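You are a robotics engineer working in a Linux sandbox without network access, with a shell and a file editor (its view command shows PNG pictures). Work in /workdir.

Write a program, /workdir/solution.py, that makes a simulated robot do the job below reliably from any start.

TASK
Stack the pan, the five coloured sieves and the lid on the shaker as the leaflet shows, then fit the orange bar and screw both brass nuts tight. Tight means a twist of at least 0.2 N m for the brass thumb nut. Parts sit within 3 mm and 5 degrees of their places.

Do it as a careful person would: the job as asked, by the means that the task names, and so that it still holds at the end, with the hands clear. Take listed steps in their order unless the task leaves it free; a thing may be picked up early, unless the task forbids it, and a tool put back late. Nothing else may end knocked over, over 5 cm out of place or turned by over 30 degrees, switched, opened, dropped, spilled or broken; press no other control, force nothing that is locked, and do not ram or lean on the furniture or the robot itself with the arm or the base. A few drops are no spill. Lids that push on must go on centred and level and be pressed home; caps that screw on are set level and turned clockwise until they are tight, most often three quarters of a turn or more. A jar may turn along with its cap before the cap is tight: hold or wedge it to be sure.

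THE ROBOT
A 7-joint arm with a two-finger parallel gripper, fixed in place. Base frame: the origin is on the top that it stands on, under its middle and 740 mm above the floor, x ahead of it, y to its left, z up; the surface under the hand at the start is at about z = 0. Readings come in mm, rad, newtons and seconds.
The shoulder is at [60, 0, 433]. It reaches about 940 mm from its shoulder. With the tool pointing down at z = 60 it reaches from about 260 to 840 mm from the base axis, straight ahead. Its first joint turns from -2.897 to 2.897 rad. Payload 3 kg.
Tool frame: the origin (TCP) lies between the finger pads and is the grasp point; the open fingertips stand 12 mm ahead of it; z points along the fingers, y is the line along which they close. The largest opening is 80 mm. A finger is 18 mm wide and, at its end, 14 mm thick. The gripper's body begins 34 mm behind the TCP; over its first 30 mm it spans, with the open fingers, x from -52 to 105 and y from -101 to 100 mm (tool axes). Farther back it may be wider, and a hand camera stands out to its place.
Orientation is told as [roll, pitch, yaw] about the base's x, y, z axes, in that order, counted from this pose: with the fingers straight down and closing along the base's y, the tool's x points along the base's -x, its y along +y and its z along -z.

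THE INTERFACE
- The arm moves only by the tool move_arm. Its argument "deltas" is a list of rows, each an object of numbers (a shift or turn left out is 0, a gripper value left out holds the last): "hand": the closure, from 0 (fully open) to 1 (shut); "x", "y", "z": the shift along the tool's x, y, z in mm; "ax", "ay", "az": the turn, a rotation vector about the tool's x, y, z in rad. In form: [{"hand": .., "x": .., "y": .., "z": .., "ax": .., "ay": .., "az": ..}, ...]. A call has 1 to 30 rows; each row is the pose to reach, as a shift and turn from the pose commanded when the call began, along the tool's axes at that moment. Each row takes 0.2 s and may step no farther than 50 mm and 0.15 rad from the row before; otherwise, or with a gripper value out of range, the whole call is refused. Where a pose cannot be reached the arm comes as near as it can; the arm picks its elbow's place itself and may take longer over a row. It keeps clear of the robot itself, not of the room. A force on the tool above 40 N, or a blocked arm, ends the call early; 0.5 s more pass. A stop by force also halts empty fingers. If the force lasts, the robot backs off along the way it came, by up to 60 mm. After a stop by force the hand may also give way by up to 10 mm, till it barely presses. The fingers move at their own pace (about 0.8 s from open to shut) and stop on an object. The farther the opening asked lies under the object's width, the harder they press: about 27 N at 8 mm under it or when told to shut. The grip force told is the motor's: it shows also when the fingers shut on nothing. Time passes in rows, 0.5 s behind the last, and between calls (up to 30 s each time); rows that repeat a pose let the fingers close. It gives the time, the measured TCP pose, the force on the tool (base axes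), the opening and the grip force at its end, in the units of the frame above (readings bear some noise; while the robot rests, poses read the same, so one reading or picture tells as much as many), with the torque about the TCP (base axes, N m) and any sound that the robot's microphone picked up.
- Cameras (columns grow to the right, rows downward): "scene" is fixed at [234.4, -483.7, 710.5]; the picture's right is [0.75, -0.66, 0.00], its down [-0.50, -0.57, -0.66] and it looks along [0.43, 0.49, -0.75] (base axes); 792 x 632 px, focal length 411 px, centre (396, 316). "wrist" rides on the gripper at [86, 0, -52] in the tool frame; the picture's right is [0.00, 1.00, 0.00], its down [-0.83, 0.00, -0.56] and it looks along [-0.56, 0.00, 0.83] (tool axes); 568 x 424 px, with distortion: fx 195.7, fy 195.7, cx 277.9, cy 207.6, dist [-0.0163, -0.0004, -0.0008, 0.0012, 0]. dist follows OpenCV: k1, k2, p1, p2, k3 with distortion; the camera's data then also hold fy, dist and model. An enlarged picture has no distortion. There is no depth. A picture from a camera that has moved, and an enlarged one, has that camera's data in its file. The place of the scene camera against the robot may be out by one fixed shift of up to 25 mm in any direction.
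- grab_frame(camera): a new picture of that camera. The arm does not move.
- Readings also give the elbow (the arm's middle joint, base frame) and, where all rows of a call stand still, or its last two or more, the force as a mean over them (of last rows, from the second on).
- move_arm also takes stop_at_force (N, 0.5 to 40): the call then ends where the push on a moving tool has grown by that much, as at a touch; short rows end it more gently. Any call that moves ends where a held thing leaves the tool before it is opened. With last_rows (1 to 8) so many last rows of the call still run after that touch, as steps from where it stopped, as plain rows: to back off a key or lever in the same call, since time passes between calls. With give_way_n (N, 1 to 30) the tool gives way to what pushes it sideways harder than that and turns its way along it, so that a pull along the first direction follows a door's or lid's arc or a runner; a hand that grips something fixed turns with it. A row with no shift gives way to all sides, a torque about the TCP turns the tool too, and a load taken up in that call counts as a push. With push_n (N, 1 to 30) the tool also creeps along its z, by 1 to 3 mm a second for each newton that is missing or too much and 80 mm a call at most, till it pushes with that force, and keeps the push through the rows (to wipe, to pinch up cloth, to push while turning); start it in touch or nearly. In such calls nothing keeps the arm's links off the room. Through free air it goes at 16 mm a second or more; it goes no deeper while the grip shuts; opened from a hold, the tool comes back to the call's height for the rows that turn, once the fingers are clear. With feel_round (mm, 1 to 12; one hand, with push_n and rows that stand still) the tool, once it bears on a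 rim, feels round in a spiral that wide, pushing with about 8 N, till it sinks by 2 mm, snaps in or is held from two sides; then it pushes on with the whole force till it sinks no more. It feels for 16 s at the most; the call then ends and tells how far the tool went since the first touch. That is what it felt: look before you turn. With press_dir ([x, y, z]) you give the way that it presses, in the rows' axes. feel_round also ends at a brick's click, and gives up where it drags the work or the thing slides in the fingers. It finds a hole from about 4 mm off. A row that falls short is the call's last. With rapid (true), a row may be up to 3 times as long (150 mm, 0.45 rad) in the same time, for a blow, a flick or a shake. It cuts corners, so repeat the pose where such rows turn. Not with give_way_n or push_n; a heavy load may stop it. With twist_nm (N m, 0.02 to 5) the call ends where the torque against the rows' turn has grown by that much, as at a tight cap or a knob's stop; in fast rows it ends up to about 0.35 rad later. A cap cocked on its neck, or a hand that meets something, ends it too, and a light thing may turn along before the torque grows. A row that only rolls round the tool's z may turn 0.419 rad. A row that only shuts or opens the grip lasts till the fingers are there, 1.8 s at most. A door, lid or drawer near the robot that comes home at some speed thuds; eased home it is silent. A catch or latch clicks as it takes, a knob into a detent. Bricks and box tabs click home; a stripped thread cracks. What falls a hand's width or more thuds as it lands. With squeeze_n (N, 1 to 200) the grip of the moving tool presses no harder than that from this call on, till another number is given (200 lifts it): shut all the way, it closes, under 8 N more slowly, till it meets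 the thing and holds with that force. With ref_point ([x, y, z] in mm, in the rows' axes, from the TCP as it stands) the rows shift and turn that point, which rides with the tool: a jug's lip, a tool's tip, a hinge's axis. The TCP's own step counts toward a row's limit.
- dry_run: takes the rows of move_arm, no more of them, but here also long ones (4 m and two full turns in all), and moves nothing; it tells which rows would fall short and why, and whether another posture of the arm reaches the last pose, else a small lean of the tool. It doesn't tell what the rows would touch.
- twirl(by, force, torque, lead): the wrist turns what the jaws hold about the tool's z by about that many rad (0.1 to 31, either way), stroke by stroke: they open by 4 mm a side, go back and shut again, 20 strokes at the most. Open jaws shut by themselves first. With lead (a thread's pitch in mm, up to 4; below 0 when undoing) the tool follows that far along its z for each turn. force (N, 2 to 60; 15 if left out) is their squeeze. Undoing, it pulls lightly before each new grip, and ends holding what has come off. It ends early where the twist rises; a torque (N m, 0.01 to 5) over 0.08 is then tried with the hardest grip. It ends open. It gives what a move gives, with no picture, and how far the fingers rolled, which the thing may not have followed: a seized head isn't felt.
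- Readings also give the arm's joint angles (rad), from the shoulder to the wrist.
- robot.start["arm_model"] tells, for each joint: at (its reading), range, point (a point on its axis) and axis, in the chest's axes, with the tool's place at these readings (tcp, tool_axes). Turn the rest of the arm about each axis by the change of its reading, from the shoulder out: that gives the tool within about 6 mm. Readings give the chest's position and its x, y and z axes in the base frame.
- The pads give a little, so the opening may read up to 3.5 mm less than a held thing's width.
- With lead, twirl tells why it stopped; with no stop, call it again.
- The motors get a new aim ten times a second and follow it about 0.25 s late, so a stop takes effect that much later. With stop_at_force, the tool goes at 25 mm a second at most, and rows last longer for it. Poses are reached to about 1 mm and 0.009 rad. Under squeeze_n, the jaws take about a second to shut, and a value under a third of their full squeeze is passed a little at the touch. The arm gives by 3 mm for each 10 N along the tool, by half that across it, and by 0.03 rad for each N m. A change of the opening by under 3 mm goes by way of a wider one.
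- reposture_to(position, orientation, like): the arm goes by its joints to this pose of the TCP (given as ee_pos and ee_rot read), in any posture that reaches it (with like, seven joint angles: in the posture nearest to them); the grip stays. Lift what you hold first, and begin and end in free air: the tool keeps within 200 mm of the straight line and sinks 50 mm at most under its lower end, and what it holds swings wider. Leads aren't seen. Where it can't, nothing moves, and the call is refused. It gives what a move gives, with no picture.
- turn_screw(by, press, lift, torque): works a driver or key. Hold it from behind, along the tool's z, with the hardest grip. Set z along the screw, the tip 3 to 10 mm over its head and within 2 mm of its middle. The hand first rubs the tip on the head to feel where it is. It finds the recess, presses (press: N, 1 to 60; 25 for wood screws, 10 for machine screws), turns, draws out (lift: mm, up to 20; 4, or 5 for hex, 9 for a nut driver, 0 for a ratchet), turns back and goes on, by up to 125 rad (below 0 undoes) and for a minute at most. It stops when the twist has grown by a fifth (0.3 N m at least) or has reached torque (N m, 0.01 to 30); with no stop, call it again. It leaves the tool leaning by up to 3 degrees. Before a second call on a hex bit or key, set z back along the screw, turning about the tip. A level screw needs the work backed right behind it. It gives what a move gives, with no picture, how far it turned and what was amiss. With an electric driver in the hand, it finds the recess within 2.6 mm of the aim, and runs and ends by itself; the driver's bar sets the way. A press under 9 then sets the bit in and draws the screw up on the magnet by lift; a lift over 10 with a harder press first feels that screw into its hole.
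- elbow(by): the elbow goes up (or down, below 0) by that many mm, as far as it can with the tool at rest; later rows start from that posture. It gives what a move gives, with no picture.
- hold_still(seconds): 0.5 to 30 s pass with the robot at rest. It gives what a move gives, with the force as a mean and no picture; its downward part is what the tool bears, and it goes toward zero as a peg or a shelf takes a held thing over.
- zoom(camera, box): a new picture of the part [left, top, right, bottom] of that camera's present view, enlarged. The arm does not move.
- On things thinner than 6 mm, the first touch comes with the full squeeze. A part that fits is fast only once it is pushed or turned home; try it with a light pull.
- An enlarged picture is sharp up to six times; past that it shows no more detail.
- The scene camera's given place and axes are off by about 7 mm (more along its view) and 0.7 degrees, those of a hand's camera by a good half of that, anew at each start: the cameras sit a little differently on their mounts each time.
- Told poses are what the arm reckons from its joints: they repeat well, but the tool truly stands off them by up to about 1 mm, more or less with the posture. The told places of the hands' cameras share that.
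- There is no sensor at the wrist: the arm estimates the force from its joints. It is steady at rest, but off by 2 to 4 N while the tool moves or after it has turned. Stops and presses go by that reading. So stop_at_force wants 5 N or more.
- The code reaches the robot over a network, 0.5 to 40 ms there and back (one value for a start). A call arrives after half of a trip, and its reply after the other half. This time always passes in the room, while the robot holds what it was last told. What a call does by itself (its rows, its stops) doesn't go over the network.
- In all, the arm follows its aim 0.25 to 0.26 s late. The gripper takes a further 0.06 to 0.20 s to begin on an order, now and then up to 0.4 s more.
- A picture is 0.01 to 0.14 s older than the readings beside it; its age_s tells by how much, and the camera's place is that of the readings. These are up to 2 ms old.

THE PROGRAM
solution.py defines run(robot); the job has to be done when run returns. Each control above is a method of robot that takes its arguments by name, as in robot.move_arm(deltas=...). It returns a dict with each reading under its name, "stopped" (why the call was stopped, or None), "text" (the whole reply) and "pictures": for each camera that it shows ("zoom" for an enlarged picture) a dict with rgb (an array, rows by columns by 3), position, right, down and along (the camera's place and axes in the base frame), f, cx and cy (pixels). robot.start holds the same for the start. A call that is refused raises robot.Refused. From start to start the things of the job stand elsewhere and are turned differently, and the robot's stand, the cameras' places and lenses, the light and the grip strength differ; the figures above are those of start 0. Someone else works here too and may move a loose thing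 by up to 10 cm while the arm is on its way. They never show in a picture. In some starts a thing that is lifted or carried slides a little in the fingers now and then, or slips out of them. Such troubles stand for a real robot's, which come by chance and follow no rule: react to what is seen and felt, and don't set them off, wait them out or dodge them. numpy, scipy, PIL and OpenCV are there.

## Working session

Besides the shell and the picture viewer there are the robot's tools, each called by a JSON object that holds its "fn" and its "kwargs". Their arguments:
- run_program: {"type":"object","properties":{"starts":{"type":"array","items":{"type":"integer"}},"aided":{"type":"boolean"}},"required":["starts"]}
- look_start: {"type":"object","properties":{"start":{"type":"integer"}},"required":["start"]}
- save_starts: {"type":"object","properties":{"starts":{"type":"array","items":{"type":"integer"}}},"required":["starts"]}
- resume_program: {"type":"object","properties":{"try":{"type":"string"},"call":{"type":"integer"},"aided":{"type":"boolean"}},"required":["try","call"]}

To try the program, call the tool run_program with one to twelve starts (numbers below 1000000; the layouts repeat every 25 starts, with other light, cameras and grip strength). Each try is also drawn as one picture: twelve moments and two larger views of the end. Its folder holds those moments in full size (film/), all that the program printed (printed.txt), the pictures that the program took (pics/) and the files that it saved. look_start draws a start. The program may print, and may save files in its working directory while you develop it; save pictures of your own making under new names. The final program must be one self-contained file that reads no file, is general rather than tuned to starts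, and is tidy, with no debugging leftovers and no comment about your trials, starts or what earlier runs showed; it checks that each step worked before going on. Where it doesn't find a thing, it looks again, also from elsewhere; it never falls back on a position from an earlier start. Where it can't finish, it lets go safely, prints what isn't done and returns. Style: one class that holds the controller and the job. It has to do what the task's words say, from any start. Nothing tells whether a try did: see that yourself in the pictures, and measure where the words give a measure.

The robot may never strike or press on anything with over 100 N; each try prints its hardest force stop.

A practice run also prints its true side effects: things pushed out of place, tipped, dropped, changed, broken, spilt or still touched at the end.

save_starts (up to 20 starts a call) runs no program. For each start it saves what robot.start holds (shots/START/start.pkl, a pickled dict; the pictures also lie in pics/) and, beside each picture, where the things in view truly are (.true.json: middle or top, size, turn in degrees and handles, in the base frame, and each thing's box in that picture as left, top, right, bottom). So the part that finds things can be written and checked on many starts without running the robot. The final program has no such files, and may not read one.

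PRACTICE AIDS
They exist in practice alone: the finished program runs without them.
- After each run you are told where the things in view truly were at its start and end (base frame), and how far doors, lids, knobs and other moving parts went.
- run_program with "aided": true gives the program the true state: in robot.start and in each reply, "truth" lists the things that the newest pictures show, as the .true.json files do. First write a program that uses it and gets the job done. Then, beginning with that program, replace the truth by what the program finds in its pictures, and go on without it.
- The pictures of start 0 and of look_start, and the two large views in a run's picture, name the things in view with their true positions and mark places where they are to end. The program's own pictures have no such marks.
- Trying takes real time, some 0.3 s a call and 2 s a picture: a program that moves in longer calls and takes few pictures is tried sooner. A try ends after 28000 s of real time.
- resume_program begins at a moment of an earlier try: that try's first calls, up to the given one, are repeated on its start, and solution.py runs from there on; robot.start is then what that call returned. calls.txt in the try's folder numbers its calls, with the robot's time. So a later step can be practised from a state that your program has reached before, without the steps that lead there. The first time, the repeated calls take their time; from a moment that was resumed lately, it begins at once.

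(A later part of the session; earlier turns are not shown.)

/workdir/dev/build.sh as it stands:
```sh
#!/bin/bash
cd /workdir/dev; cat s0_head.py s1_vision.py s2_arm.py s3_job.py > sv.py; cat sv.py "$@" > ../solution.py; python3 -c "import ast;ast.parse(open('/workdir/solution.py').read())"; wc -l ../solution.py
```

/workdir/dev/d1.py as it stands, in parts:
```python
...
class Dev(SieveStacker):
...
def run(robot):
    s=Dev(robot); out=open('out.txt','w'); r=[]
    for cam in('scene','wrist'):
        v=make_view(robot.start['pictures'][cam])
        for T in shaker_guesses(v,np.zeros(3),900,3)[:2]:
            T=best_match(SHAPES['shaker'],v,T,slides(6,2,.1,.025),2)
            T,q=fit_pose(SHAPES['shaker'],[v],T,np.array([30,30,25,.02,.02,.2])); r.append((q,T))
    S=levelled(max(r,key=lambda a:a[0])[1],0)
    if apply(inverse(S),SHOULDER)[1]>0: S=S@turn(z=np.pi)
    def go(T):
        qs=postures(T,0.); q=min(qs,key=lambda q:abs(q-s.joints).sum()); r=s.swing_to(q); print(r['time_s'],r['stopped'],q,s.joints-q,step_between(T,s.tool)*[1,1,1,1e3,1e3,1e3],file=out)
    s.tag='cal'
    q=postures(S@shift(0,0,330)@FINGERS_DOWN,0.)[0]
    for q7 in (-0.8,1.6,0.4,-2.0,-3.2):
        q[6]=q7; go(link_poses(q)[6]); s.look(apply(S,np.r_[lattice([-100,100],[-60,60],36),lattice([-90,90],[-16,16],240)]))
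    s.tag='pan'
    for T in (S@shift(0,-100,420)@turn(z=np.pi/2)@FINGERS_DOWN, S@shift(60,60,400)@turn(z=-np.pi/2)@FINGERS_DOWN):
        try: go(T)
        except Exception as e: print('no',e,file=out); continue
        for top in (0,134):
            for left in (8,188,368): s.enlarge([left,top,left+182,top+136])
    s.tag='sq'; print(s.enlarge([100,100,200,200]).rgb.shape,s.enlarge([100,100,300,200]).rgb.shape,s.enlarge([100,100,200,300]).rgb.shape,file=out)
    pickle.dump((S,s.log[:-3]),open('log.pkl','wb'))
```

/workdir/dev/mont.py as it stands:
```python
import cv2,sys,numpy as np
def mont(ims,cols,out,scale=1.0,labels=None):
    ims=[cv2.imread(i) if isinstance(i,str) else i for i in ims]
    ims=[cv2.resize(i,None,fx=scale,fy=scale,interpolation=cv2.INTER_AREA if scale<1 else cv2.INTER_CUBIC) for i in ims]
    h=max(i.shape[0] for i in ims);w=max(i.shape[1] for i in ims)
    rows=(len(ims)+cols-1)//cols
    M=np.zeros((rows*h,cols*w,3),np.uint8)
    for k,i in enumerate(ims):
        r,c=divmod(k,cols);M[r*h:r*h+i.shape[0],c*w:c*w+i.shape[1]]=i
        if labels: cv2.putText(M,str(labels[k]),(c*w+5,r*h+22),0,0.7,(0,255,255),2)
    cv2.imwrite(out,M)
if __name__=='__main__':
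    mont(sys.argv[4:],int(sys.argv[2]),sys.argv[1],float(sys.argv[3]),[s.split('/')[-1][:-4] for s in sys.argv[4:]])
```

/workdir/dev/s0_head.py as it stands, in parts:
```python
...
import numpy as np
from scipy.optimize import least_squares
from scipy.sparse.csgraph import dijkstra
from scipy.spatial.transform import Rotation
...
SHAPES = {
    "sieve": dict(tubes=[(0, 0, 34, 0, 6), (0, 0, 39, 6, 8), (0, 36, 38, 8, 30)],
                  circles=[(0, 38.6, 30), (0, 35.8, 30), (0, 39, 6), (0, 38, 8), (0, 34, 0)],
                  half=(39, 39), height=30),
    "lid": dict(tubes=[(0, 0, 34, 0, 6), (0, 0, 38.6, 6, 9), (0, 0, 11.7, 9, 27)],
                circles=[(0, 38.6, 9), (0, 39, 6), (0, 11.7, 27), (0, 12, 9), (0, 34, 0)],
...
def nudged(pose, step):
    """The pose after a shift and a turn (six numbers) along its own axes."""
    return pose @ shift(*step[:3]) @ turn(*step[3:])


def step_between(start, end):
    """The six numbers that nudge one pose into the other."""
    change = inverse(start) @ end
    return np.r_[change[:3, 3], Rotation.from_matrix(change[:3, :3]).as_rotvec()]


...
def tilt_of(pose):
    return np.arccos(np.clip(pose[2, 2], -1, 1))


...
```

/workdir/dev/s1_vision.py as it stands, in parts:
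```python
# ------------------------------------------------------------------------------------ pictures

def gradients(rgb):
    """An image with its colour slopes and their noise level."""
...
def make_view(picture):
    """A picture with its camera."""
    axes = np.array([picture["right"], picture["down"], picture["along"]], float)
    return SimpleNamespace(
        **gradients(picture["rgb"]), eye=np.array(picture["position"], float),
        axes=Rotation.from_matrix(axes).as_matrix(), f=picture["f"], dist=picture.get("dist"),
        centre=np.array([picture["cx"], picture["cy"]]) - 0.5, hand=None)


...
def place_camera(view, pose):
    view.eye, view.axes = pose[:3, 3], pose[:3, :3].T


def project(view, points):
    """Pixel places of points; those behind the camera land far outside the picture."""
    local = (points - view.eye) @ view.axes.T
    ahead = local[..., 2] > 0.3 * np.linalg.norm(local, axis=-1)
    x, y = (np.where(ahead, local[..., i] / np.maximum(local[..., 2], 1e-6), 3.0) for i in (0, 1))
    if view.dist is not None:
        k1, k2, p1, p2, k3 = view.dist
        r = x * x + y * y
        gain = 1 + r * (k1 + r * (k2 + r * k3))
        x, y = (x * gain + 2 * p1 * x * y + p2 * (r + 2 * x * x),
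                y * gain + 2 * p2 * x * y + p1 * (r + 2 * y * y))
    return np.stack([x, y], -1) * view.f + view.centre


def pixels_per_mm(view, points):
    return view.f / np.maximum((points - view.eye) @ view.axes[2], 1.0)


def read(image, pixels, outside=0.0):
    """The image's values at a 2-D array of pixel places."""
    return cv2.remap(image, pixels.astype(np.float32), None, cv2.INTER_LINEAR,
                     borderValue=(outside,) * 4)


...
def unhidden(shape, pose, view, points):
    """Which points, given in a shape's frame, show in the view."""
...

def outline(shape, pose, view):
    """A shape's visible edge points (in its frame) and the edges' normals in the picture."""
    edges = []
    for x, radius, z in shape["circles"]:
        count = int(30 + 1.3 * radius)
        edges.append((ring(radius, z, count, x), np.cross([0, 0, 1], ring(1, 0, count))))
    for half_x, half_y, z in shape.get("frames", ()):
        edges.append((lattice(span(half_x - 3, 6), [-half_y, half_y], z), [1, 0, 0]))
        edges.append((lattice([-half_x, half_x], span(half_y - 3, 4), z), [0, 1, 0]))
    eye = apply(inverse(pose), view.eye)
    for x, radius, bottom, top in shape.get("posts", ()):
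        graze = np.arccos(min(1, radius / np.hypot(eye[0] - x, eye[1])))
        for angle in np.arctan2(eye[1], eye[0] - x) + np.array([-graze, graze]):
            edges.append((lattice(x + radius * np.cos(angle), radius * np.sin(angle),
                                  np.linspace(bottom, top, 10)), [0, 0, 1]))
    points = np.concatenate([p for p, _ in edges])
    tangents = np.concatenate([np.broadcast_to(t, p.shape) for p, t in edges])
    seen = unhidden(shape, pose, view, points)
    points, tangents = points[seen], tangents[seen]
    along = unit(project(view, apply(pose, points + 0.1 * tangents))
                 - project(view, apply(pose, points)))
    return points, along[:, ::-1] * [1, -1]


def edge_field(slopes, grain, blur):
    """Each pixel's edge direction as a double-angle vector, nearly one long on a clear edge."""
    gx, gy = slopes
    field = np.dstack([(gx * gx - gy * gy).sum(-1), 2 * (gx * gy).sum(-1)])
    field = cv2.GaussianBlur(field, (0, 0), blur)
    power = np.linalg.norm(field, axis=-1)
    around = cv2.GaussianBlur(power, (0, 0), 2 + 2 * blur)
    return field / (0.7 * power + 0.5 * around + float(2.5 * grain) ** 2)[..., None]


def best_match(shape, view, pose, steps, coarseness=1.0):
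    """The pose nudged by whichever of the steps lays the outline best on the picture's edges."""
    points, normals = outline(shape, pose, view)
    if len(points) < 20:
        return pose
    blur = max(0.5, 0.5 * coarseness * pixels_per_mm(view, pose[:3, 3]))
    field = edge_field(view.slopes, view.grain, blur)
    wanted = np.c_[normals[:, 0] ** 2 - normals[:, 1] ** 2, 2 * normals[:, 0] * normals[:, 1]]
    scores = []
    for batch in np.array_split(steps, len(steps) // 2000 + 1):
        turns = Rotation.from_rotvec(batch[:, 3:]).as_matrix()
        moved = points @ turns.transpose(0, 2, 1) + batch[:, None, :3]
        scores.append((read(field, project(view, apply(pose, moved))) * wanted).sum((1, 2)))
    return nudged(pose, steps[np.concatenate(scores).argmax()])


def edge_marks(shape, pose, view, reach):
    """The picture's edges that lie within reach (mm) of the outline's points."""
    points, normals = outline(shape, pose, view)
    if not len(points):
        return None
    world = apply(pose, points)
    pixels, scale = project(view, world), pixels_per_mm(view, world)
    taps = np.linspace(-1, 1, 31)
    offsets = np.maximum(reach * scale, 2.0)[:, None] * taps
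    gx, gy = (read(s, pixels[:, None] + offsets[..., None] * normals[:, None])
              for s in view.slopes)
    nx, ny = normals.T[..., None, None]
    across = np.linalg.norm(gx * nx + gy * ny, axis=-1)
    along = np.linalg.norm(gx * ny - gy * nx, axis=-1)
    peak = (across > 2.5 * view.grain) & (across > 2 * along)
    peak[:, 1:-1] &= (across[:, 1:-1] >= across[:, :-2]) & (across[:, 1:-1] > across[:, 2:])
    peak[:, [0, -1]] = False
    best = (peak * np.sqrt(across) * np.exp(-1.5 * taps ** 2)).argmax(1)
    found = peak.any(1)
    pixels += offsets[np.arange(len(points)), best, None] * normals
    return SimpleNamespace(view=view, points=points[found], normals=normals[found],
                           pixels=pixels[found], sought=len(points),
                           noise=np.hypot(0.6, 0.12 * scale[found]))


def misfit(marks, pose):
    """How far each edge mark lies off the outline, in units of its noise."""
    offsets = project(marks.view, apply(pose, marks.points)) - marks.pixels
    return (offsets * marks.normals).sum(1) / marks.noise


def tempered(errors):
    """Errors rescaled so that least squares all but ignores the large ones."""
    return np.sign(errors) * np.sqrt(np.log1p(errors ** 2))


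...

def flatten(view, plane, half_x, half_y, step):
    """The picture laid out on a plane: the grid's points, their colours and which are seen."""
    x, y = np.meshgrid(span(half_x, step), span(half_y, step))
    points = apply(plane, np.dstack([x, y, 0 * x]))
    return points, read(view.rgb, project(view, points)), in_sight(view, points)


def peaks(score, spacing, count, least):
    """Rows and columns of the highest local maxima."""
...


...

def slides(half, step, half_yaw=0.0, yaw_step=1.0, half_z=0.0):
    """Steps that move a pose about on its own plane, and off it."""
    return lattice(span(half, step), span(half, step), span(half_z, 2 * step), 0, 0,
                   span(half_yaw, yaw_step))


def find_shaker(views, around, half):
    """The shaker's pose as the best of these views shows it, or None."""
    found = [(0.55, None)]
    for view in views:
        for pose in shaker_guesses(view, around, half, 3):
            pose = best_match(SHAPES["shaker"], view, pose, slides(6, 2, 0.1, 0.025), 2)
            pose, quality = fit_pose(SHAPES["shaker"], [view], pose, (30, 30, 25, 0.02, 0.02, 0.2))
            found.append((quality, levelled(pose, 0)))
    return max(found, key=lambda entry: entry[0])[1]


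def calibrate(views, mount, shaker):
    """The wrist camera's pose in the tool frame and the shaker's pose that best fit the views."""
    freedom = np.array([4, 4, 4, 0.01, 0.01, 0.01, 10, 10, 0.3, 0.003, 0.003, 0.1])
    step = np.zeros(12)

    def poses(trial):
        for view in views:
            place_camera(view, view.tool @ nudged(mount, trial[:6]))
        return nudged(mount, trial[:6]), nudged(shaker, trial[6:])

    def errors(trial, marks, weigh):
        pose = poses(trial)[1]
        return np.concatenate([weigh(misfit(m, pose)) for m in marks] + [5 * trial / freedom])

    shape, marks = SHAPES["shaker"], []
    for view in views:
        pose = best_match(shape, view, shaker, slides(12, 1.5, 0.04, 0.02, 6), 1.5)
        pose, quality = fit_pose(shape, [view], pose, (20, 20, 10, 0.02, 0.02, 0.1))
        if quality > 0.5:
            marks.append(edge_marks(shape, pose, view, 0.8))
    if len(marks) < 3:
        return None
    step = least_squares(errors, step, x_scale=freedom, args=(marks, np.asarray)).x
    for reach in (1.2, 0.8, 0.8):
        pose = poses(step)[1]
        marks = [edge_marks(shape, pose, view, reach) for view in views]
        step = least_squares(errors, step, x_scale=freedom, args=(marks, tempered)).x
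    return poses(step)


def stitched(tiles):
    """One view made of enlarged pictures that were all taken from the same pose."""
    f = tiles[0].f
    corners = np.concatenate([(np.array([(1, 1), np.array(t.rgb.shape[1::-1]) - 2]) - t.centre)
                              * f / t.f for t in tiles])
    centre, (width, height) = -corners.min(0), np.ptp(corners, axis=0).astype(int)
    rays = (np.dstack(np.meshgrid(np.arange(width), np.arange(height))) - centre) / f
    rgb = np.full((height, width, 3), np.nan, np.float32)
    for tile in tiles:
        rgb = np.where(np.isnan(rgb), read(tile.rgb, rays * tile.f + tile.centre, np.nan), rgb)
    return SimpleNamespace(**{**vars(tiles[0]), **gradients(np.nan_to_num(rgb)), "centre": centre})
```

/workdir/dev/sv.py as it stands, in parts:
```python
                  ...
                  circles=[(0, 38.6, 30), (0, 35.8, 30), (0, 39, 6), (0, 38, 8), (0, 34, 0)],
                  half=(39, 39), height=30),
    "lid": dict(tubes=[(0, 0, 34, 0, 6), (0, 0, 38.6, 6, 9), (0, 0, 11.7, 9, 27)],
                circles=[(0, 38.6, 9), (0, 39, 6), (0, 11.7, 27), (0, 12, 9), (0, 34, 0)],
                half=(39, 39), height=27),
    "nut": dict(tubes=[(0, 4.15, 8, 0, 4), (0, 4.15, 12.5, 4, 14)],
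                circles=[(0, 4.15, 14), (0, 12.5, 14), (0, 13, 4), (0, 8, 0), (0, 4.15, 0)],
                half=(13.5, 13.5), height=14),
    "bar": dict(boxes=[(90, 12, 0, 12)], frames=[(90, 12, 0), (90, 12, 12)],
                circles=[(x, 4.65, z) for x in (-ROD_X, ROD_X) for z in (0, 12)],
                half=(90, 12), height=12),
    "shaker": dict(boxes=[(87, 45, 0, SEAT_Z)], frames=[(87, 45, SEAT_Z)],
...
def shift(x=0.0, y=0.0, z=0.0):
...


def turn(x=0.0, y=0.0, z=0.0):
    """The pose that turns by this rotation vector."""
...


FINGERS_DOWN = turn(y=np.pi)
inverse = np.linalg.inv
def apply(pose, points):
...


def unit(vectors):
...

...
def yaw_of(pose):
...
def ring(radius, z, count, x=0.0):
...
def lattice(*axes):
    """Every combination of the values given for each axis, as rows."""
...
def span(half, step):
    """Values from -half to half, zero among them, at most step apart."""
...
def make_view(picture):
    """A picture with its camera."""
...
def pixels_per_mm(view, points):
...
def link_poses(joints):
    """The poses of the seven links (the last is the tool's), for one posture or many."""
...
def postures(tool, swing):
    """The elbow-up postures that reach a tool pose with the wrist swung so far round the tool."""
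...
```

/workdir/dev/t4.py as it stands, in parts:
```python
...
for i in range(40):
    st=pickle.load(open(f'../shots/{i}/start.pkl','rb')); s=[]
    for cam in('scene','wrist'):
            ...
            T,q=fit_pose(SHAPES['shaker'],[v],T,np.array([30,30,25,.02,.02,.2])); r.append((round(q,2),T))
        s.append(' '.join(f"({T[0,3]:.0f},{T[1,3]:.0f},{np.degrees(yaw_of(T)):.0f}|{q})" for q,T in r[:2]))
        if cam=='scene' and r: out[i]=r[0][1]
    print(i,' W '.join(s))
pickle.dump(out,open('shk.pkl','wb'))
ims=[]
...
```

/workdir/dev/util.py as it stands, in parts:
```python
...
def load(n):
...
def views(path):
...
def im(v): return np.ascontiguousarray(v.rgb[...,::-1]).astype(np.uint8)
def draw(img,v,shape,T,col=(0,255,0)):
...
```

```bash
cd /workdir/dev; python3 - <<'E'
s=open('s1_vision.py').read()
old=s[s.index('def tempered'):s.index('def flatten')]
s=s.replace(old,'''def solve(errors, step, freedom, rounds=5):
    """Adjusts step to make errors(step) small, giving little heed to those that stay large.

    freedom: how far each of step's numbers is likely to be from zero.
    """
    freedom = np.asarray(freedom, float)
    for _ in range(rounds):
        now = errors(step)
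        slopes = np.array([errors(step + 1e-3 * row) - now for row in np.diag(freedom)]) * 1e3
        weighted = slopes / (1 + (now / max(1, 2 * np.median(abs(now)))) ** 2)
        step = step - freedom * np.linalg.solve(weighted @ slopes.T + 9 * np.eye(len(step)),
                                                weighted @ now + 9 * step / freedom)
    return step


def fit_pose(shape, view, pose, freedom, expected=None):
    """Refines a pose on the picture's edges; also tells the share of its outline that was met."""
    expected = pose if expected is None else expected
    step = step_between(expected, pose)
    for reach in (1.8, 1.2, 0.8):
        marks = edge_marks(shape, pose, view, reach)
        if marks is None or len(marks.points) < 20:
            return pose, 0.0
        step = solve(lambda trial, m=marks: misfit(m, nudged(expected, trial)), step, freedom)
        pose = nudged(expected, step)
    return pose, (abs(misfit(marks, pose)) < 2).sum() / max(50, marks.sought)


''')
s=s.replace('fit_pose(SHAPES["shaker"], [view]','fit_pose(SHAPES["shaker"], view')
old=s[s.index('def calibrate'):s.index('def stitched')]
s=s.replace(old,'''def calibrate(views, mount, shaker):
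    """The wrist camera's pose in the tool frame and the shaker's pose that best fit the views."""
    shape, marks = SHAPES["shaker"], []
    for view in views:
        pose = best_match(shape, view, shaker, slides(12, 1.5, 0.04, 0.02, 6), 1.5)
        pose, quality = fit_pose(shape, view, pose, (20, 20, 10, 0.02, 0.02, 0.1))
        if quality > 0.5:
            marks.append(edge_marks(shape, pose, view, 0.8))
    if len(marks) < 3:
        return None

    def poses(trial):
        for view in views:
            place_camera(view, view.tool @ nudged(mount, trial[:6]))
        return nudged(mount, trial[:6]), nudged(shaker, trial[6:])

    def errors(trial):
        pose = poses(trial)[1]
        return np.concatenate([misfit(m, pose) for m in marks])

    step = np.zeros(12)
    for _ in range(3):
        step = solve(errors, step, (4, 4, 4, 0.01, 0.01, 0.01, 10, 10, 0.2, 0.002, 0.002, 0.1))
        marks = [edge_marks(shape, poses(step)[1], m.view, 0.8) for m in marks]
    return poses(step)


''')
open('s1_vision.py','w').write(s)
s=open('s0_head.py').read().replace('from scipy.optimize import least_squares\n','');open('s0_head.py','w').write(s)
E
sed -i 's/\[v\]/v/' d1.py t6.py t4.py; ./build.sh d1.py; python3 t6.py 015
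```

```text
641 ../solution.py
../runs/015_start1 2.0 [ 0.31 -2.27 -4.33  1.64 -4.16 -2.93] [460.78 204.91  -0.01] [-0.93  0.44] 0.01
    [ 0.08  0.04 -0.13 -0.   -0.    0.39] 0.84
    [-0.05 -0.03 -0.04 -0.   -0.    0.15] 0.93
    [-0.03  0.09  0.27 -0.    0.    0.5 ] 0.89
    [-0.01 -0.13  0.11 -0.    0.   -1.28] 0.9
    [-0.06  0.01 -0.26  0.   -0.    0.49] 0.9
  sub [ 0.09  0.02  0.06  0.09 -0.39  0.1 ] [-0.04  0.    0.    0.16  0.19 -0.18]
../runs/015_start2 1.7 [ 1.63  1.26  0.77 -7.55 -2.26 -2.39] [ 470.5  -180.61    0.  ] [-0.31  0.64] 134.79
    [-0.07 -0.05 -0.01 -0.    0.   -0.09] 0.9
    [ 0.04 -0.03 -0.13 -0.    0.   -0.4 ] 0.87
    [ 0.07 -0.08  0.31  0.01  0.   -0.11] 0.93
    [ 0.03  0.17  0.12  0.   -0.   -2.14] 0.9
    [ 0.05  0.01 -0.11 -0.    0.    1.57] 0.92
  sub [-0.42 -0.2  -0.02 -0.62  0.81  1.03] [ 0.04  0.02  0.    0.18 -0.29 -3.22]
../runs/015_start3 1.7 [ 2.31 -3.27 -5.74  3.33 -2.74 -2.91] [ 470.75 -180.15   -0.01] [-0.81 -0.46] 135.02
    [-0.12 -0.07 -0.17  0.    0.    2.  ] 0.86
    [ 0.01 -0.04 -0.44 -0.    0.   -2.17] 0.88
    [-0.05  0.04  0.09  0.   -0.    0.01] 0.94
    [ 0.09  0.14  0.25  0.   -0.   -2.8 ] 0.89
    [-0.11 -0.    0.27 -0.   -0.    2.59] 0.93
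  sub [-0.    0.07  0.05  0.17 -0.09 -0.05] [ 0.04 -0.   -0.   -0.19 -0.12 -0.39]
```

```bash
cd /workdir/dev; python3 - <<'E'
s=open('s1_vision.py').read()
old=s[s.index('def outline'):s.index('def edge_field')]
s=s.replace(old,'''def edges_of(shape, eye):
    """Points on a shape's edges and their tangents, in its frame."""
    edges = []
    for x, radius, z in shape["circles"]:
        count = int(30 + 1.3 * radius)
        edges.append((ring(radius, z, count, x), np.cross([0, 0, 1], ring(1, 0, count))))
    for half_x, half_y, z in shape.get("frames", ()):
        edges.append((lattice(span(half_x - 3, 6), [-half_y, half_y], z), [1, 0, 0]))
        edges.append((lattice([-half_x, half_x], span(half_y - 3, 4), z), [0, 1, 0]))
    for x, radius, bottom, top in shape.get("posts", ()):
        graze = np.arccos(min(1, radius / np.hypot(eye[0] - x, eye[1])))
        for angle in np.arctan2(eye[1], eye[0] - x) + np.array([-graze, graze]):
            edges.append((lattice(x + radius * np.cos(angle), radius * np.sin(angle),
                                  np.linspace(bottom, top, 10)), [0, 0, 1]))
    return (np.concatenate([points for points, _ in edges]),
            np.concatenate([np.broadcast_to(way, points.shape) for points, way in edges]))


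def outline(shape, pose, view):
    """A shape's visible edge points (in its frame) and the edges' normals in the picture."""
    points, tangents = edges_of(shape, apply(inverse(pose), view.eye))
    seen = unhidden(shape, pose, view, points)
    points, tangents = points[seen], tangents[seen]
    along = unit(project(view, apply(pose, points + 0.1 * tangents))
                 - project(view, apply(pose, points)))
    return points, along[:, ::-1] * [1, -1]


def doubled(directions):
    """Directions in a plane with their angles doubled, so that opposite ones become the same."""
    x, y = directions[:, 0], directions[:, 1]
    return np.c_[x * x - y * y, 2 * x * y]


''')
s=s.replace("    wanted = np.c_[normals[:, 0] ** 2 - normals[:, 1] ** 2, 2 * normals[:, 0] * normals[:, 1]]\n    scores = []","    wanted, scores = doubled(normals), []")
s+='''def part_guesses(shape, view, area, count=10):
    """Upright poses on the table where the picture has edges like those of a shape's top face.

    area: a pose on the table with the half length and half width to search round it.
    """
    plane, half_x, half_y = area
    step = 1.0 if max(shape["half"]) < 20 else 2.0
    grid, rgb, _ = flatten(view, plane @ shift(z=shape["face"]), half_x, half_y, step)
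    field = edge_field(gradients(rgb)["slopes"], view.grain, 0.8)
    points, tangents = edges_of(shape, None)
    top, reach = points[:, 2] == shape["face"], int(np.hypot(*shape["half"]) / step) + 1
    yaws = np.arange(0, np.pi, 0.07) if "frames" in shape else [0.0]
    score, which = np.zeros(grid.shape[:2], np.float32), np.zeros(grid.shape[:2])
    for yaw in yaws:
        columns, rows, _ = np.rint(apply(turn(z=yaw), points[top]) / step).astype(int).T + reach
        kernel = np.zeros((2 * reach + 1, 2 * reach + 1, 2), np.float32)
        np.add.at(kernel, (rows, columns), -doubled(apply(turn(z=yaw), tangents[top])) / top.sum())
        match = sum(cv2.filter2D(field[..., i], -1, kernel[..., i]) for i in (0, 1))
        score, which = np.maximum(score, match), np.where(match > score, yaw, which)
    return [shift(*grid[place][:2]) @ turn(z=yaw_of(plane) + which[place])
            for place in peaks(score, 9, count, 0.22)]


def colour_of(shape, pose, view):
    """The hue (degrees), saturation and brightness of a part's painted surface."""
    points = np.concatenate([ring(radius, z, 40, x) for x, radius, z in shape["paint"]])
    points = points[unhidden(shape, pose, view, points)]
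    if not len(points):
        return np.full(3, np.nan)
    rgb = np.median(read(view.rgb, project(view, apply(pose, points))[None]), 1, keepdims=True)
    return cv2.cvtColor(rgb, cv2.COLOR_RGB2HSV)[0, 0]


'''
open('s1_vision.py','w').write(s)
s=open('s0_head.py').read()
s=s.replace('half=(39, 39), height=30','paint=[(0, 35.7, 17), (0, 35.7, 25), (0, 37.3, 30), (0, 38.3, 26)],\n                  half=(39, 39), height=30, face=30')
s=s.replace('half=(39, 39), height=27','paint=[(0, 6, 27), (0, 12.2, 18)], half=(39, 39), height=27, face=9')
s=s.replace('half=(13.5, 13.5), height=14','paint=[(0, 8.5, 14), (0, 13, 9), (0, 10.5, 4), (0, 6, 0)],\n                half=(13.5, 13.5), height=14, face=14')
s=s.replace('half=(90, 12), height=12','paint=[(x, 7, z) for x in (-50, 0, 50) for z in (0, 12)],\n                half=(90, 12), height=12, face=12')
open('s0_head.py','w').write(s)
s=open('d1.py').read()
s=s.replace("""    for q7 in (-0.8,1.6,0.4,-2.0,-3.2):
        q[6]=q7; go(link_poses(q)[6]); s.look""","""    for q7,x,y,z in ((-0.8,-60,-40,330),(1.6,0,0,330),(0.4,60,0,400),(-2.0,0,0,330),(-3.2,0,60,400)):
        q=postures(S@shift(x,y,z)@FINGERS_DOWN,0.)[0]; q[6]=q7; go(link_poses(q)[6]); s.look""").replace("turn(z=-np.pi/2)","turn(z=-np.pi/2-.6)")
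open('d1.py','w').write(s)
E
./build.sh d1.py; cat > t7.py <<'E'
from sv import *
from util import *
import time
lay=pickle.load(open('lay.pkl','rb'))
for p in sorted(glob.glob('../runs/'+sys.argv[1]+'*')):
    S,V=views(p); C=[v for v in V if v.tag=='cal']
    m,S=calibrate(C,C[0].mount,find_shaker(C[:1],S[:3,3],200))
    Pn=[v for v in V if v.tag=='pan']
    for v in Pn: place_camera(v,v.tool@m)
    v=stitched(Pn[:6]); img=im(v); tr=lay[int(p.split('start')[1])%25][1]
    for k in ('sieve','lid','nut','bar'):
        t=time.time(); sh=SHAPES[k]; G=part_guesses(sh,v,(S,480,360),20 if k=='sieve' else 10); t1=time.time()-t; r=[]
        for T in G:
            T=best_match(sh,v,T,slides(3,1,.04*(k=='bar'),.01)); T,q=fit_pose(sh,v,T,(10,10,.3,.005,.005,.2))
            n=min(tr,key=lambda a:np.hypot(*(a[1][:2]-T[:2,3]))); d=np.hypot(*(n[1][:2]-T[:2,3]))
            r.append(f"{n[0].replace('sieve','').strip()[:5] if d<5 else '-'}:{q:.2f}"+(str(colour_of(sh,T,v).round(2)) if q>.6 else ''))
            if q>.6: draw(img,v,sh,T)
        print(p[-8:],k,round(t1,1),round(time.time()-t,1),' '.join(r))
    cv2.imwrite('a.png',img)
E
python3 t7.py 015
```

```text
686 ../solution.py
5_start1 sieve 0.2 2.8 yello:0.88[ 50.53   0.59 185.3 ] pan:0.80[215.3    0.12 160.68] -:0.44 blue:0.90[226.61   0.57 154.59] black:0.69[20.41  0.04 60.13] red:0.79[357.58   0.38 130.89] green:0.76[129.8    0.38 111.34] -:0.37 -:0.38 -:0.43 -:0.39 -:0.38 -:0.35 -:0.28 -:0.31 -:0.11 -:0.36 -:0.36 -:0.23 -:0.30
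5_start1 lid 0.2 1.6 lid:0.78[219.72   0.13 108.09] yello:0.50 -:0.54 -:0.63[197.52   0.09 117.98] -:0.55 -:0.52 -:0.56 -:0.62[216.53   0.15  65.98] -:0.41 -:0.42
5_start1 nut 0.9 2.2 brass:0.79[ 47.04   0.68 176.65] brass:0.89[ 45.79   0.69 157.12] -:0.90[221.61   0.1   56.6 ] -:0.92[224.45   0.1   56.5 ] -:0.54 -:0.51 -:0.31 -:0.34 -:0.34 -:0.49
5_start1 bar 1.3 2.4 clamp:1.00[ 15.44   0.5  186.38] -:0.50 -:0.32 -:0.30 -:0.34 -:0.30 -:0.39 -:0.29 -:0.42 -:0.50
5_start2 sieve 0.1 2.4 -:0.48 blue:0.90[221.85   0.45 111.95] green:0.69[122.44   0.47 164.65] red:0.84[  6.51   0.62 216.25] black:0.76[39.45  0.21 61.18] pan:0.90[ 42.17   0.06 153.97] yello:0.63[ 43.     0.66 192.52] -:0.29 -:0.27 -:0.25 -:0.22 -:0.29 -:0.17 -:0.24 -:0.28 -:0.22 -:0.16 -:0.20 -:0.25 -:0.25
5_start2 lid 0.1 1.2 lid:0.67[13.93  0.08 66.87] -:0.52 -:0.52 -:0.61[48.18  0.07 74.18] -:0.65[28.38  0.09 62.29] -:0.55 -:0.59 -:0.60 green:0.47 blue:0.54
5_start2 nut 0.7 1.7 brass:0.63[ 44.65   0.73 160.89] -:0.85[19.95  0.15 59.54] brass:0.81[ 42.98   0.75 171.74] -:0.85[27.84  0.16 62.6 ] -:0.27 -:0.52 -:0.49 -:0.32 -:0.39 -:0.47
5_start2 bar 1.1 2.3 clamp:0.96[ 20.82   0.78 232.16] -:0.49 -:0.42 -:0.33 -:0.36 -:0.50 -:0.54 -:0.56 -:0.33 -:0.52
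5_start3 sieve 0.2 2.3 -:0.34 -:0.44 yello:0.84[ 42.43   0.63 229.98] blue:0.89[223.12   0.5  108.08] pan:0.89[ 10.74   0.1  116.66] green:0.83[128.28   0.42 141.3 ] red:0.77[  3.47   0.61 200.85] black:0.71[ 0.74  0.09 75.97] -:0.49 -:0.41 -:0.11 -:0.31 -:0.31 -:0.18 -:0.29 -:0.22 -:0.27 -:0.25 -:0.30 -:0.17
5_start3 lid 0.1 1.2 lid:0.81[265.99   0.07  71.99] green:0.62[ 44.74   0.04 120.88] -:0.57 -:0.58 red:0.46 -:0.64[285.63   0.05  69.59] black:0.50 yello:0.53 -:0.65[335.46   0.04  99.72] -:0.29
5_start3 nut 0.7 1.8 brass:0.89[ 41.48   0.72 187.44] -:0.86[313.56   0.05  50.15] -:0.90[330.82   0.05  49.21] brass:0.76[ 41.16   0.7  190.96] -:0.50 -:0.33 -:0.44 -:0.28 -:0.32 -:0.51
5_start3 bar 1.2 2.4 clamp:0.89[ 16.94   0.68 227.01] -:0.42 -:0.48 -:0.39 -:0.39 -:0.35 -:0.30 -:0.45 -:0.44 -:0.40
```

View /workdir/dev/a.png

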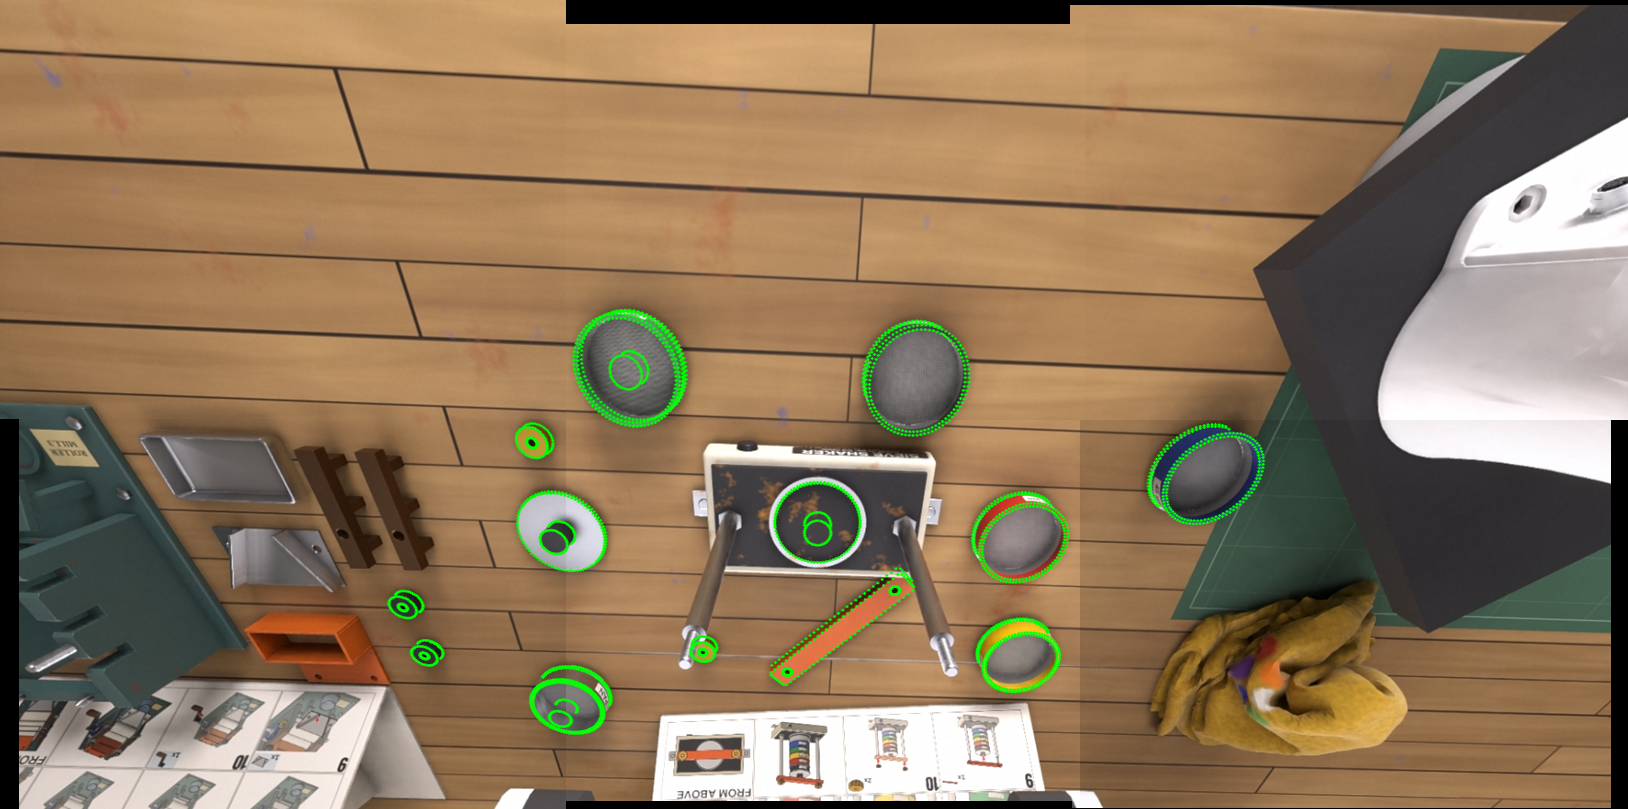

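```bash
cd /workdir/dev; cat > tmp.py <<'E'
from sv import *
from util import *
lay=pickle.load(open('lay.pkl','rb')); tr=lay[0][1]
ims=[];lab=[]
for n in (4,5):
  for d in load(n):
    k=dict(sv='sieve',red='sieve',nut='nut',lid='lid',bar='bar').get(d['tag'])
    if not k or d['cam']!='wrist': continue
    v=make_view(d); sh=SHAPES[k]
    c=min([a for a in tr if 'leaf' not in a[0]],key=lambda a:np.linalg.norm(project(v,np.array(a[1]))-[284,210]))
    T=shift(*c[1][:2])@turn(z=np.radians(tr[c]['yaw']))
    T=best_match(sh,v,T,slides(8,1,.04*(k=='bar'),.01)); T,q=fit_pose(sh,v,T,(10,10,10,.02,.02,.2))
    print(n,d['tag'],c,T[:3,3],round(q,2),round(pixels_per_mm(v,T[:3,3]),1),v.grain)
    ims.append(draw(im(v),v,sh,T)); lab.append(d['tag'])
mont(ims[:12],4,'a.png',.75,lab)
E
python3 tmp.py
```

```text
4 sv ('yellow sieve', (466.0, -35.0, 15.0)) [468.06 -35.72  -1.74] 0.85 2.4 0.981953
4 sv ('green sieve', (471.0, -380.0, 15.0)) [ 471.15 -384.5    -2.28] 0.01 3.1 0.8524777
4 sv ('red sieve', (368.0, -300.0, 15.0)) [ 368.2  -302.12    2.53] 0.96 3.1 0.97837615
4 sv ('blue sieve', (342.0, -127.0, 15.0)) [ 338.73 -126.39    0.77] 0.75 3.0 0.90652037
4 sv ('green sieve', (471.0, -380.0, 15.0)) [ 466.75 -384.25   -3.39] 0.0 3.2 0.8106522
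4 sv ('red sieve', (368.0, -300.0, 15.0)) [ 362.49 -302.65   -3.73] 0.33 3.2 0.8845124
4 sv ('blue sieve', (342.0, -127.0, 15.0)) [ 343.33 -128.2     2.07] 0.97 3.1 0.90359193
4 sv ('green sieve', (471.0, -380.0, 15.0)) [ 471.49 -383.24    0.27] 0.59 3.2 0.8622722
4 sv ('red sieve', (368.0, -300.0, 15.0)) [ 368.82 -302.14    3.  ] 0.96 3.1 0.94752675
4 sv ('blue sieve', (342.0, -127.0, 15.0)) [ 343.17 -123.49   -1.94] 0.2 3.1 0.77533466
4 sv ('green sieve', (471.0, -380.0, 15.0)) [ 472.73 -379.61    2.14] 0.98 3.1 0.8348922
4 sv ('red sieve', (368.0, -300.0, 15.0)) [ 370.3  -299.37    2.51] 0.95 3.1 0.90847826
4 sv ('blue sieve', (342.0, -127.0, 15.0)) [ 340.45 -120.4    -1.96] 0.27 3.3 0.8797904
4 sv ('green sieve', (471.0, -380.0, 15.0)) [ 470.87 -377.      1.62] 0.99 3.0 0.8320634
4 sv ('red sieve', (368.0, -300.0, 15.0)) [ 366.35 -297.1    -2.27] 0.29 3.1 0.90072805
4 sv ('blue sieve', (342.0, -127.0, 15.0)) [ 339.62 -121.3     0.79] 0.25 3.3 0.81318754
4 sv ('green sieve', (471.0, -380.0, 15.0)) [ 468.43 -376.78    0.68] 0.68 3.2 0.8987973
4 sv ('red sieve', (368.0, -300.0, 15.0)) [ 365.75 -296.3     0.76] 0.73 3.3 0.8382053
5 red ('red sieve', (368.0, -300.0, 15.0)) [ 368.66 -302.62    3.13] 0.94 3.2 0.94348955
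5 red ('red sieve', (368.0, -300.0, 15.0)) [ 369.38 -297.4     2.58] 0.96 3.3 0.9072712
5 nut ('brass thumb nut', (592.0, -399.0, 7.0)) [ 593.05 -401.33   -1.14] 0.89 6.6 0.57245463
5 nut ('brass thumb nut', (592.0, -399.0, 7.0)) [ 592.8  -395.37   -0.33] 0.82 6.6 0.56956345
5 lid ('sieve lid', (684.0, -278.0, 14.0)) [ 684.78 -280.37    1.04] 0.9 3.4 0.74691296
5 lid ('sieve lid', (684.0, -278.0, 14.0)) [ 685.31 -275.11    1.56] 0.82 3.4 0.7893603
5 bar ('clamp bar', (587.0, -116.0, 6.0)) [ 587.57 -118.64    1.22] 0.87 2.0 0.88278764
5 bar ('clamp bar', (587.0, -116.0, 6.0)) [ 587.44 -113.58    1.16] 0.99 2.0 0.9230335
```

View /workdir/dev/a.png

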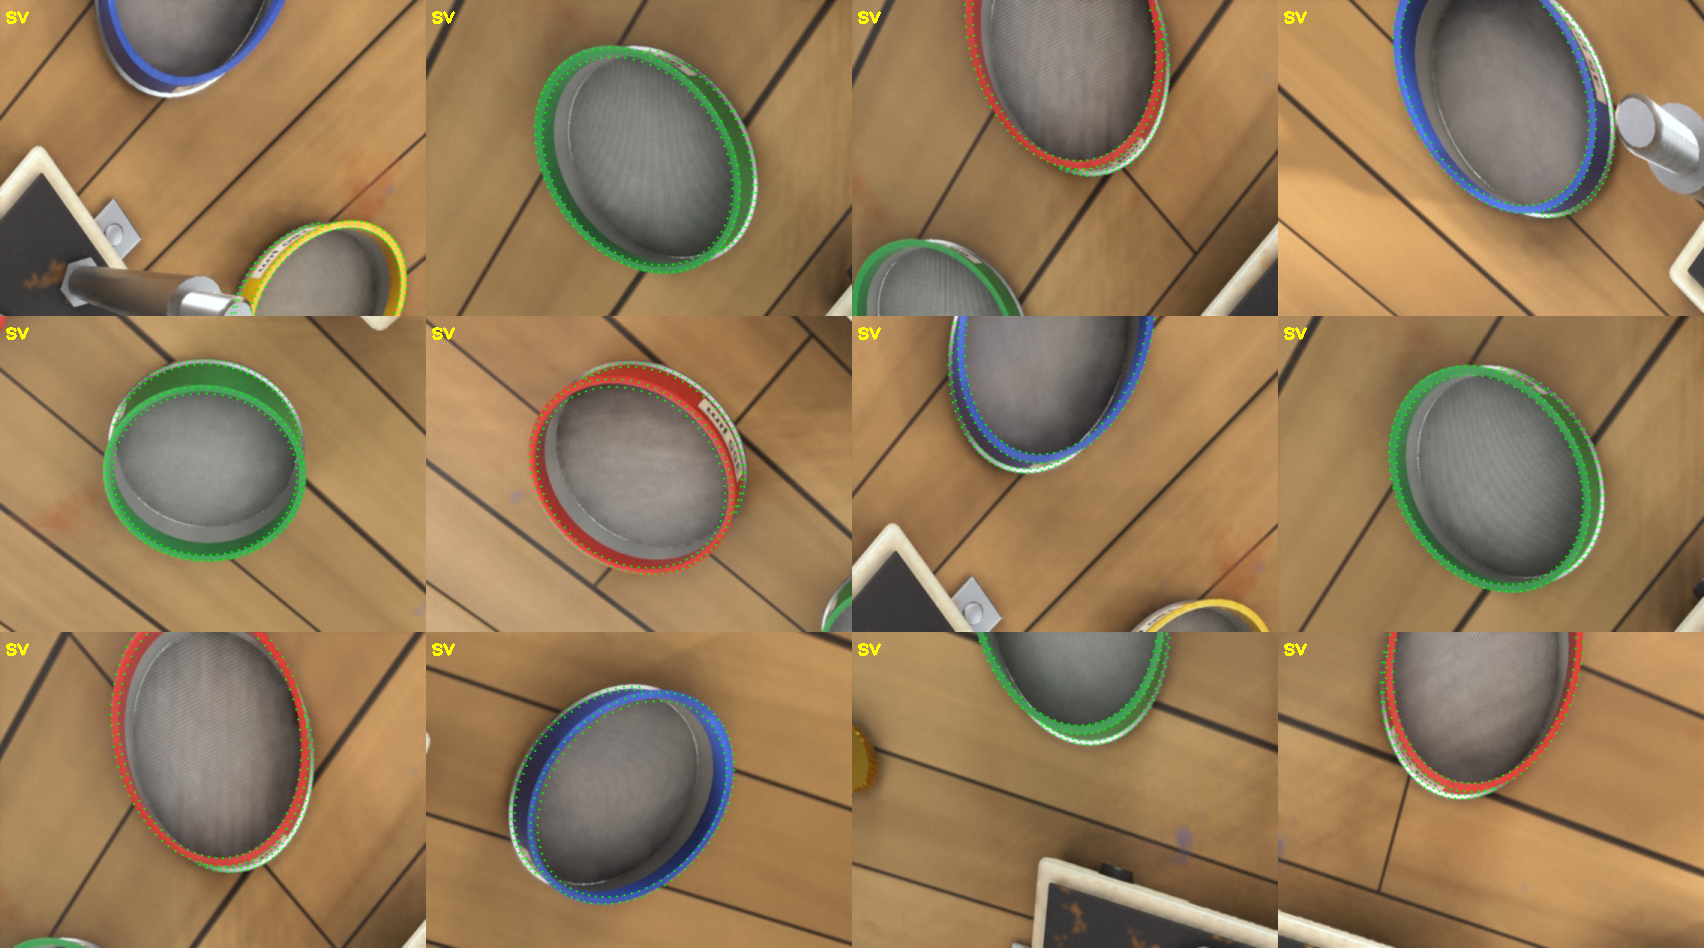

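```bash
cd /workdir/dev; python3 - <<'E'
import pickle
print([i for i in range(40) if 'dist' in pickle.load(open(f'../shots/{i}/start.pkl','rb'))['pictures']['scene']])
s=open('s1_vision.py').read()
def sub(a,b,new):
    global s
    s=s.replace(s[s.index(a):s.index(b)],new)
sub('def project','def pixels_per_mm','''def project(view, points):
    local = (points - view.eye) @ view.axes.T
    return view.f * local[..., :2] / np.maximum(local[..., 2:], 1e-3) + view.centre


''')
s=s.replace(' dist=picture.get("dist"),','')
sub('def best_match','def edge_marks','''def best_match(shape, view, pose, freedom):
    """Searches round a pose, from coarse to fine, for the one whose outline lies best on edges.

    freedom: how far each of the pose's six numbers may be off.
    """
    points, normals = outline(shape, pose, view)
    if len(points) < 20:
        return pose
    thinning = len(points) // 160 + 1
    points, wanted = points[::thinning], doubled(normals[::thinning])
    levers = np.r_[1, 1, 1, np.sqrt((points ** 2).sum(1).mean() - (points ** 2).mean(0))]
    scale, chance = pixels_per_mm(view, pose[:3, 3]), np.random.default_rng(0)
    steps = chance.uniform(-1, 1, (1500, 6)) * freedom
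    for coarseness in np.geomspace(max(1.2, (levers * freedom).max() / 4), 0.4, 6):
        turns = Rotation.from_rotvec(steps[:, 3:]).as_matrix()
        pixels = project(view, apply(pose, points @ turns.transpose(0, 2, 1) + steps[:, None, :3]))
        left, top = (max(0, int(pixels[..., i].min()) - 8) for i in (0, 1))
        right, bottom = (int(pixels[..., i].max()) + 8 for i in (0, 1))
        field = edge_field([s[top:bottom, left:right] for s in view.slopes], view.grain,
                           np.clip(0.5 * coarseness * scale, 0.5, 10))
        scores = (read(field, pixels - (left, top)) * wanted).sum((1, 2))
        best = steps[np.argsort(-scores)[:25]]
        jitter = chance.normal(size=(600, 6)) * np.minimum(freedom, coarseness / levers) / 2
        steps = np.r_[best, np.repeat(best, 24, 0) + jitter].clip(np.negative(freedom), freedom)
    return nudged(pose, steps[0])


''')
sub('def fit_pose','def flatten','''def locate(shape, view, expected, freedom):
    """A shape's pose near the expected one, and the share of its outline that lies on edges."""
    pose = best_match(shape, view, expected, freedom)
    step = step_between(expected, pose)
    for reach in (1.3, 0.9, 0.8):
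        marks = edge_marks(shape, pose, view, reach)
        if marks is None or len(marks.points) < 20:
            return pose, 0.0
        step = solve(lambda trial, m=marks: misfit(m, nudged(expected, trial)), step, freedom)
        pose = nudged(expected, step)
    return pose, (abs(misfit(marks, pose)) < 2).sum() / max(50, marks.sought)


''')
sub('def slides','def find_shaker','')
s=s.replace('''            pose = best_match(SHAPES["shaker"], view, pose, slides(6, 2, 0.1, 0.025), 2)
            pose, quality = fit_pose(SHAPES["shaker"], view, pose, (30, 30, 25, 0.02, 0.02, 0.2))
''','''            pose, quality = locate(SHAPES["shaker"], view, pose, (10, 10, 10, 0.02, 0.02, 0.13))
''').replace('''        pose = best_match(shape, view, shaker, slides(12, 1.5, 0.04, 0.02, 6), 1.5)
        pose, quality = fit_pose(shape, view, pose, (20, 20, 10, 0.02, 0.02, 0.1))
''','''        pose, quality = locate(shape, view, shaker, (18, 18, 12, 0.02, 0.02, 0.05))
''')
open('s1_vision.py','w').write(s)
import re
s=open('tmp.py').read()
s=re.sub(r"T=best_match.*\n","T,q=locate(sh,v,T,(12,12,8,.15,.15,.1))\n",s).replace("print(n,d['tag'],c,T[:3,3],round(q,2),round(pixels_per_mm(v,T[:3,3]),1),v.grain)","print(c[0][:5],T[2,3].round(1),round(tilt_of(T),3),round(q,2),end=' | ')"); open('tmp.py','w').write(s)
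s=open('t7.py').read()
s=re.sub(r"T=best_match.*\n","T,q=locate(sh,v,T,(4,4,1,.005,.005,.06))\n",s); open('t7.py','w').write(s)
s=open('t4.py').read()
s=re.sub(r" *T=best_match.*\n","",s); s=re.sub(r"T,q=fit_pose.*?;","T,q=locate(SHAPES['shaker'],v,T,(10,10,10,.02,.02,.13));",s); s=s[:s.index("pickle.dump")].replace('''f"({T[0,3]:.0f},{T[1,3]:.0f},{np.degrees(yaw_of(T)):.0f}|{q})" for q,T in r[:2]''','''f"{q}" for q,T in sorted(r,key=lambda a:-a[0])[:2]''').replace("' W '.join(s))","' W '.join(s),end=' | ')"); open('t4.py','w').write(s)
E
sed -i 's/(0, 38, 8), (0, 34, 0)\]/(0, 38, 8), (0, 35.8, 8),\n                           (0, 34, 0)]/' s0_head.py
./build.sh; time python3 tmp.py; python3 t7.py 015_start2; python3 t4.py
```

```text
[]
653 ../solution.py
yello -2.0 0.025 0.8 | green 1.9 0.028 0.88 | red s 2.5 0.023 0.89 | blue  0.8 0.026 0.91 | green 2.0 0.018 0.89 | red s 1.9 0.026 0.92 | blue  2.0 0.021 0.96 | green 2.1 0.027 0.93 | red s 3.2 0.021 0.92 | blue  1.2 0.018 0.93 | green 2.6 0.022 0.98 | red s 2.4 0.022 0.92 | blue  1.2 0.018 0.87 | green 1.6 0.023 0.93 | red s 2.1 0.02 0.92 | blue  2.0 0.02 0.92 | green 2.5 0.024 0.94 | red s 2.1 0.021 0.92 | red s 3.1 0.01 0.93 | red s 2.5 0.018 0.95 | brass -4.3 0.17 0.99 | brass -5.7 0.253 0.94 | sieve 1.0 0.014 0.88 | sieve 2.2 0.014 0.85 | clamp 1.2 0.011 0.87 | clamp 1.7 0.044 1.0 | 5_start2 sieve 0.2 1.8 -:0.41 blue:0.83[221.64   0.45 110.68] green:0.63[123.47   0.47 165.29] red:0.82[  6.9    0.62 216.33] pan:0.80[ 40.89   0.07 154.85] black:0.72[34.12  0.22 64.27] yello:0.56 -:0.27 -:0.26 -:0.24 -:0.27 -:0.28 -:0.14 -:0.34 -:0.19 -:0.28 -:0.29 -:0.20 -:0.18 -:0.23
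5_start2 lid 0.2 0.8 lid:0.67[23.61  0.08 66.89] -:0.48 -:0.53 -:0.61[46.74  0.07 73.47] -:0.66[28.66  0.09 62.33] -:0.59 -:0.56 -:0.60 green:0.46 -:0.64[ 51.45   0.08 103.27]
5_start2 nut 0.8 1.4 brass:0.64[ 44.64   0.73 160.92] -:0.85[19.98  0.15 59.55] brass:0.81[ 42.97   0.75 171.77] -:0.84[27.54  0.17 62.92] -:0.42 -:0.52 -:0.50 -:0.29 -:0.35 -:0.47
5_start2 bar 1.2 1.7 clamp:0.96[ 20.81   0.78 232.14] -:0.49 -:0.42 -:0.54 -:0.37 -:0.34 -:0.50 -:0.51 -:0.56 -:0.33
0 0.88 0.32 W 0.79 0.31 | 1 0.92 0.43 W 0.72 0.26 | 2 0.33 0.29 W 0.88 0.33 | 3 0.84 0.33 W 0.82 0.42 | 4 0.9 0.39 W 0.8 0.32 | 5 0.85 0.4 W 0.66 0.25 | 6 0.87 0.38 W 0.46 0.42 | 7 0.87 0.39 W 0.74 0.34 | 8 0.9 0.34 W 0.79 0.48 | 9 0.81 0.41 W 0.86 0.28 | 10 0.84 0.44 W 0.9 0.35 | 11 0.85 0.25 W 0.69 0.19 | 12 0.85 0.33 W 0.56 0.31 | 13 0.78 0.49 W 0.77 0.3 | 14 0.84 0.26 W 0.77 0.38 | 15 0.82 0.33 W 0.89 0.29 | 16 0.77 0.47 W 0.86 0.33 | 17 0.84 0.32 W 0.77 0.3 | 18 0.81 0.45 W 0.87 0.27 | 19 0.85 0.4 W 0.78 0.3 | 20 0.85 0.38 W 0.71 0.39 | 21 0.39 0.37 W 0.83 0.34 | 22 0.78 0.34 W 0.82 0.27 | 23 0.86 0.24 W 0.83 0.34 | 24 0.76 0.41 W 0.7 0.38 | 25 0.8 0.48 W 0.67 0.46 | 26 0.8 0.4 W 0.92 0.33 | 27 0.86 0.32 W 0.77 0.36 | 28 0.24 0.23 W 0.72 0.28 | 29 0.77 0.39 W 0.85 0.21 | 30 0.85 0.33 W 0.89 0.36 | 31 0.83 0.26 W 0.87 0.13 | 32 0.82 0.22 W 0.75 0.4 | 33 0.81 0.4 W 0.77 0.4 | 34 0.84 0.39 W 0.83 0.38 | 35 0.77 0.35 W 0.92 0.31 | 36 0.76 0.4 W 0.76 0.44 | 37 0.89 0.27 W 0.9 0.23 | 38 0.72 0.51 W 0.75 0.35 | 39 0.85 0.19 W 0.75 0.42 | 
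real	0m3.943s
user	0m3.978s
sys	0m0.191s
```

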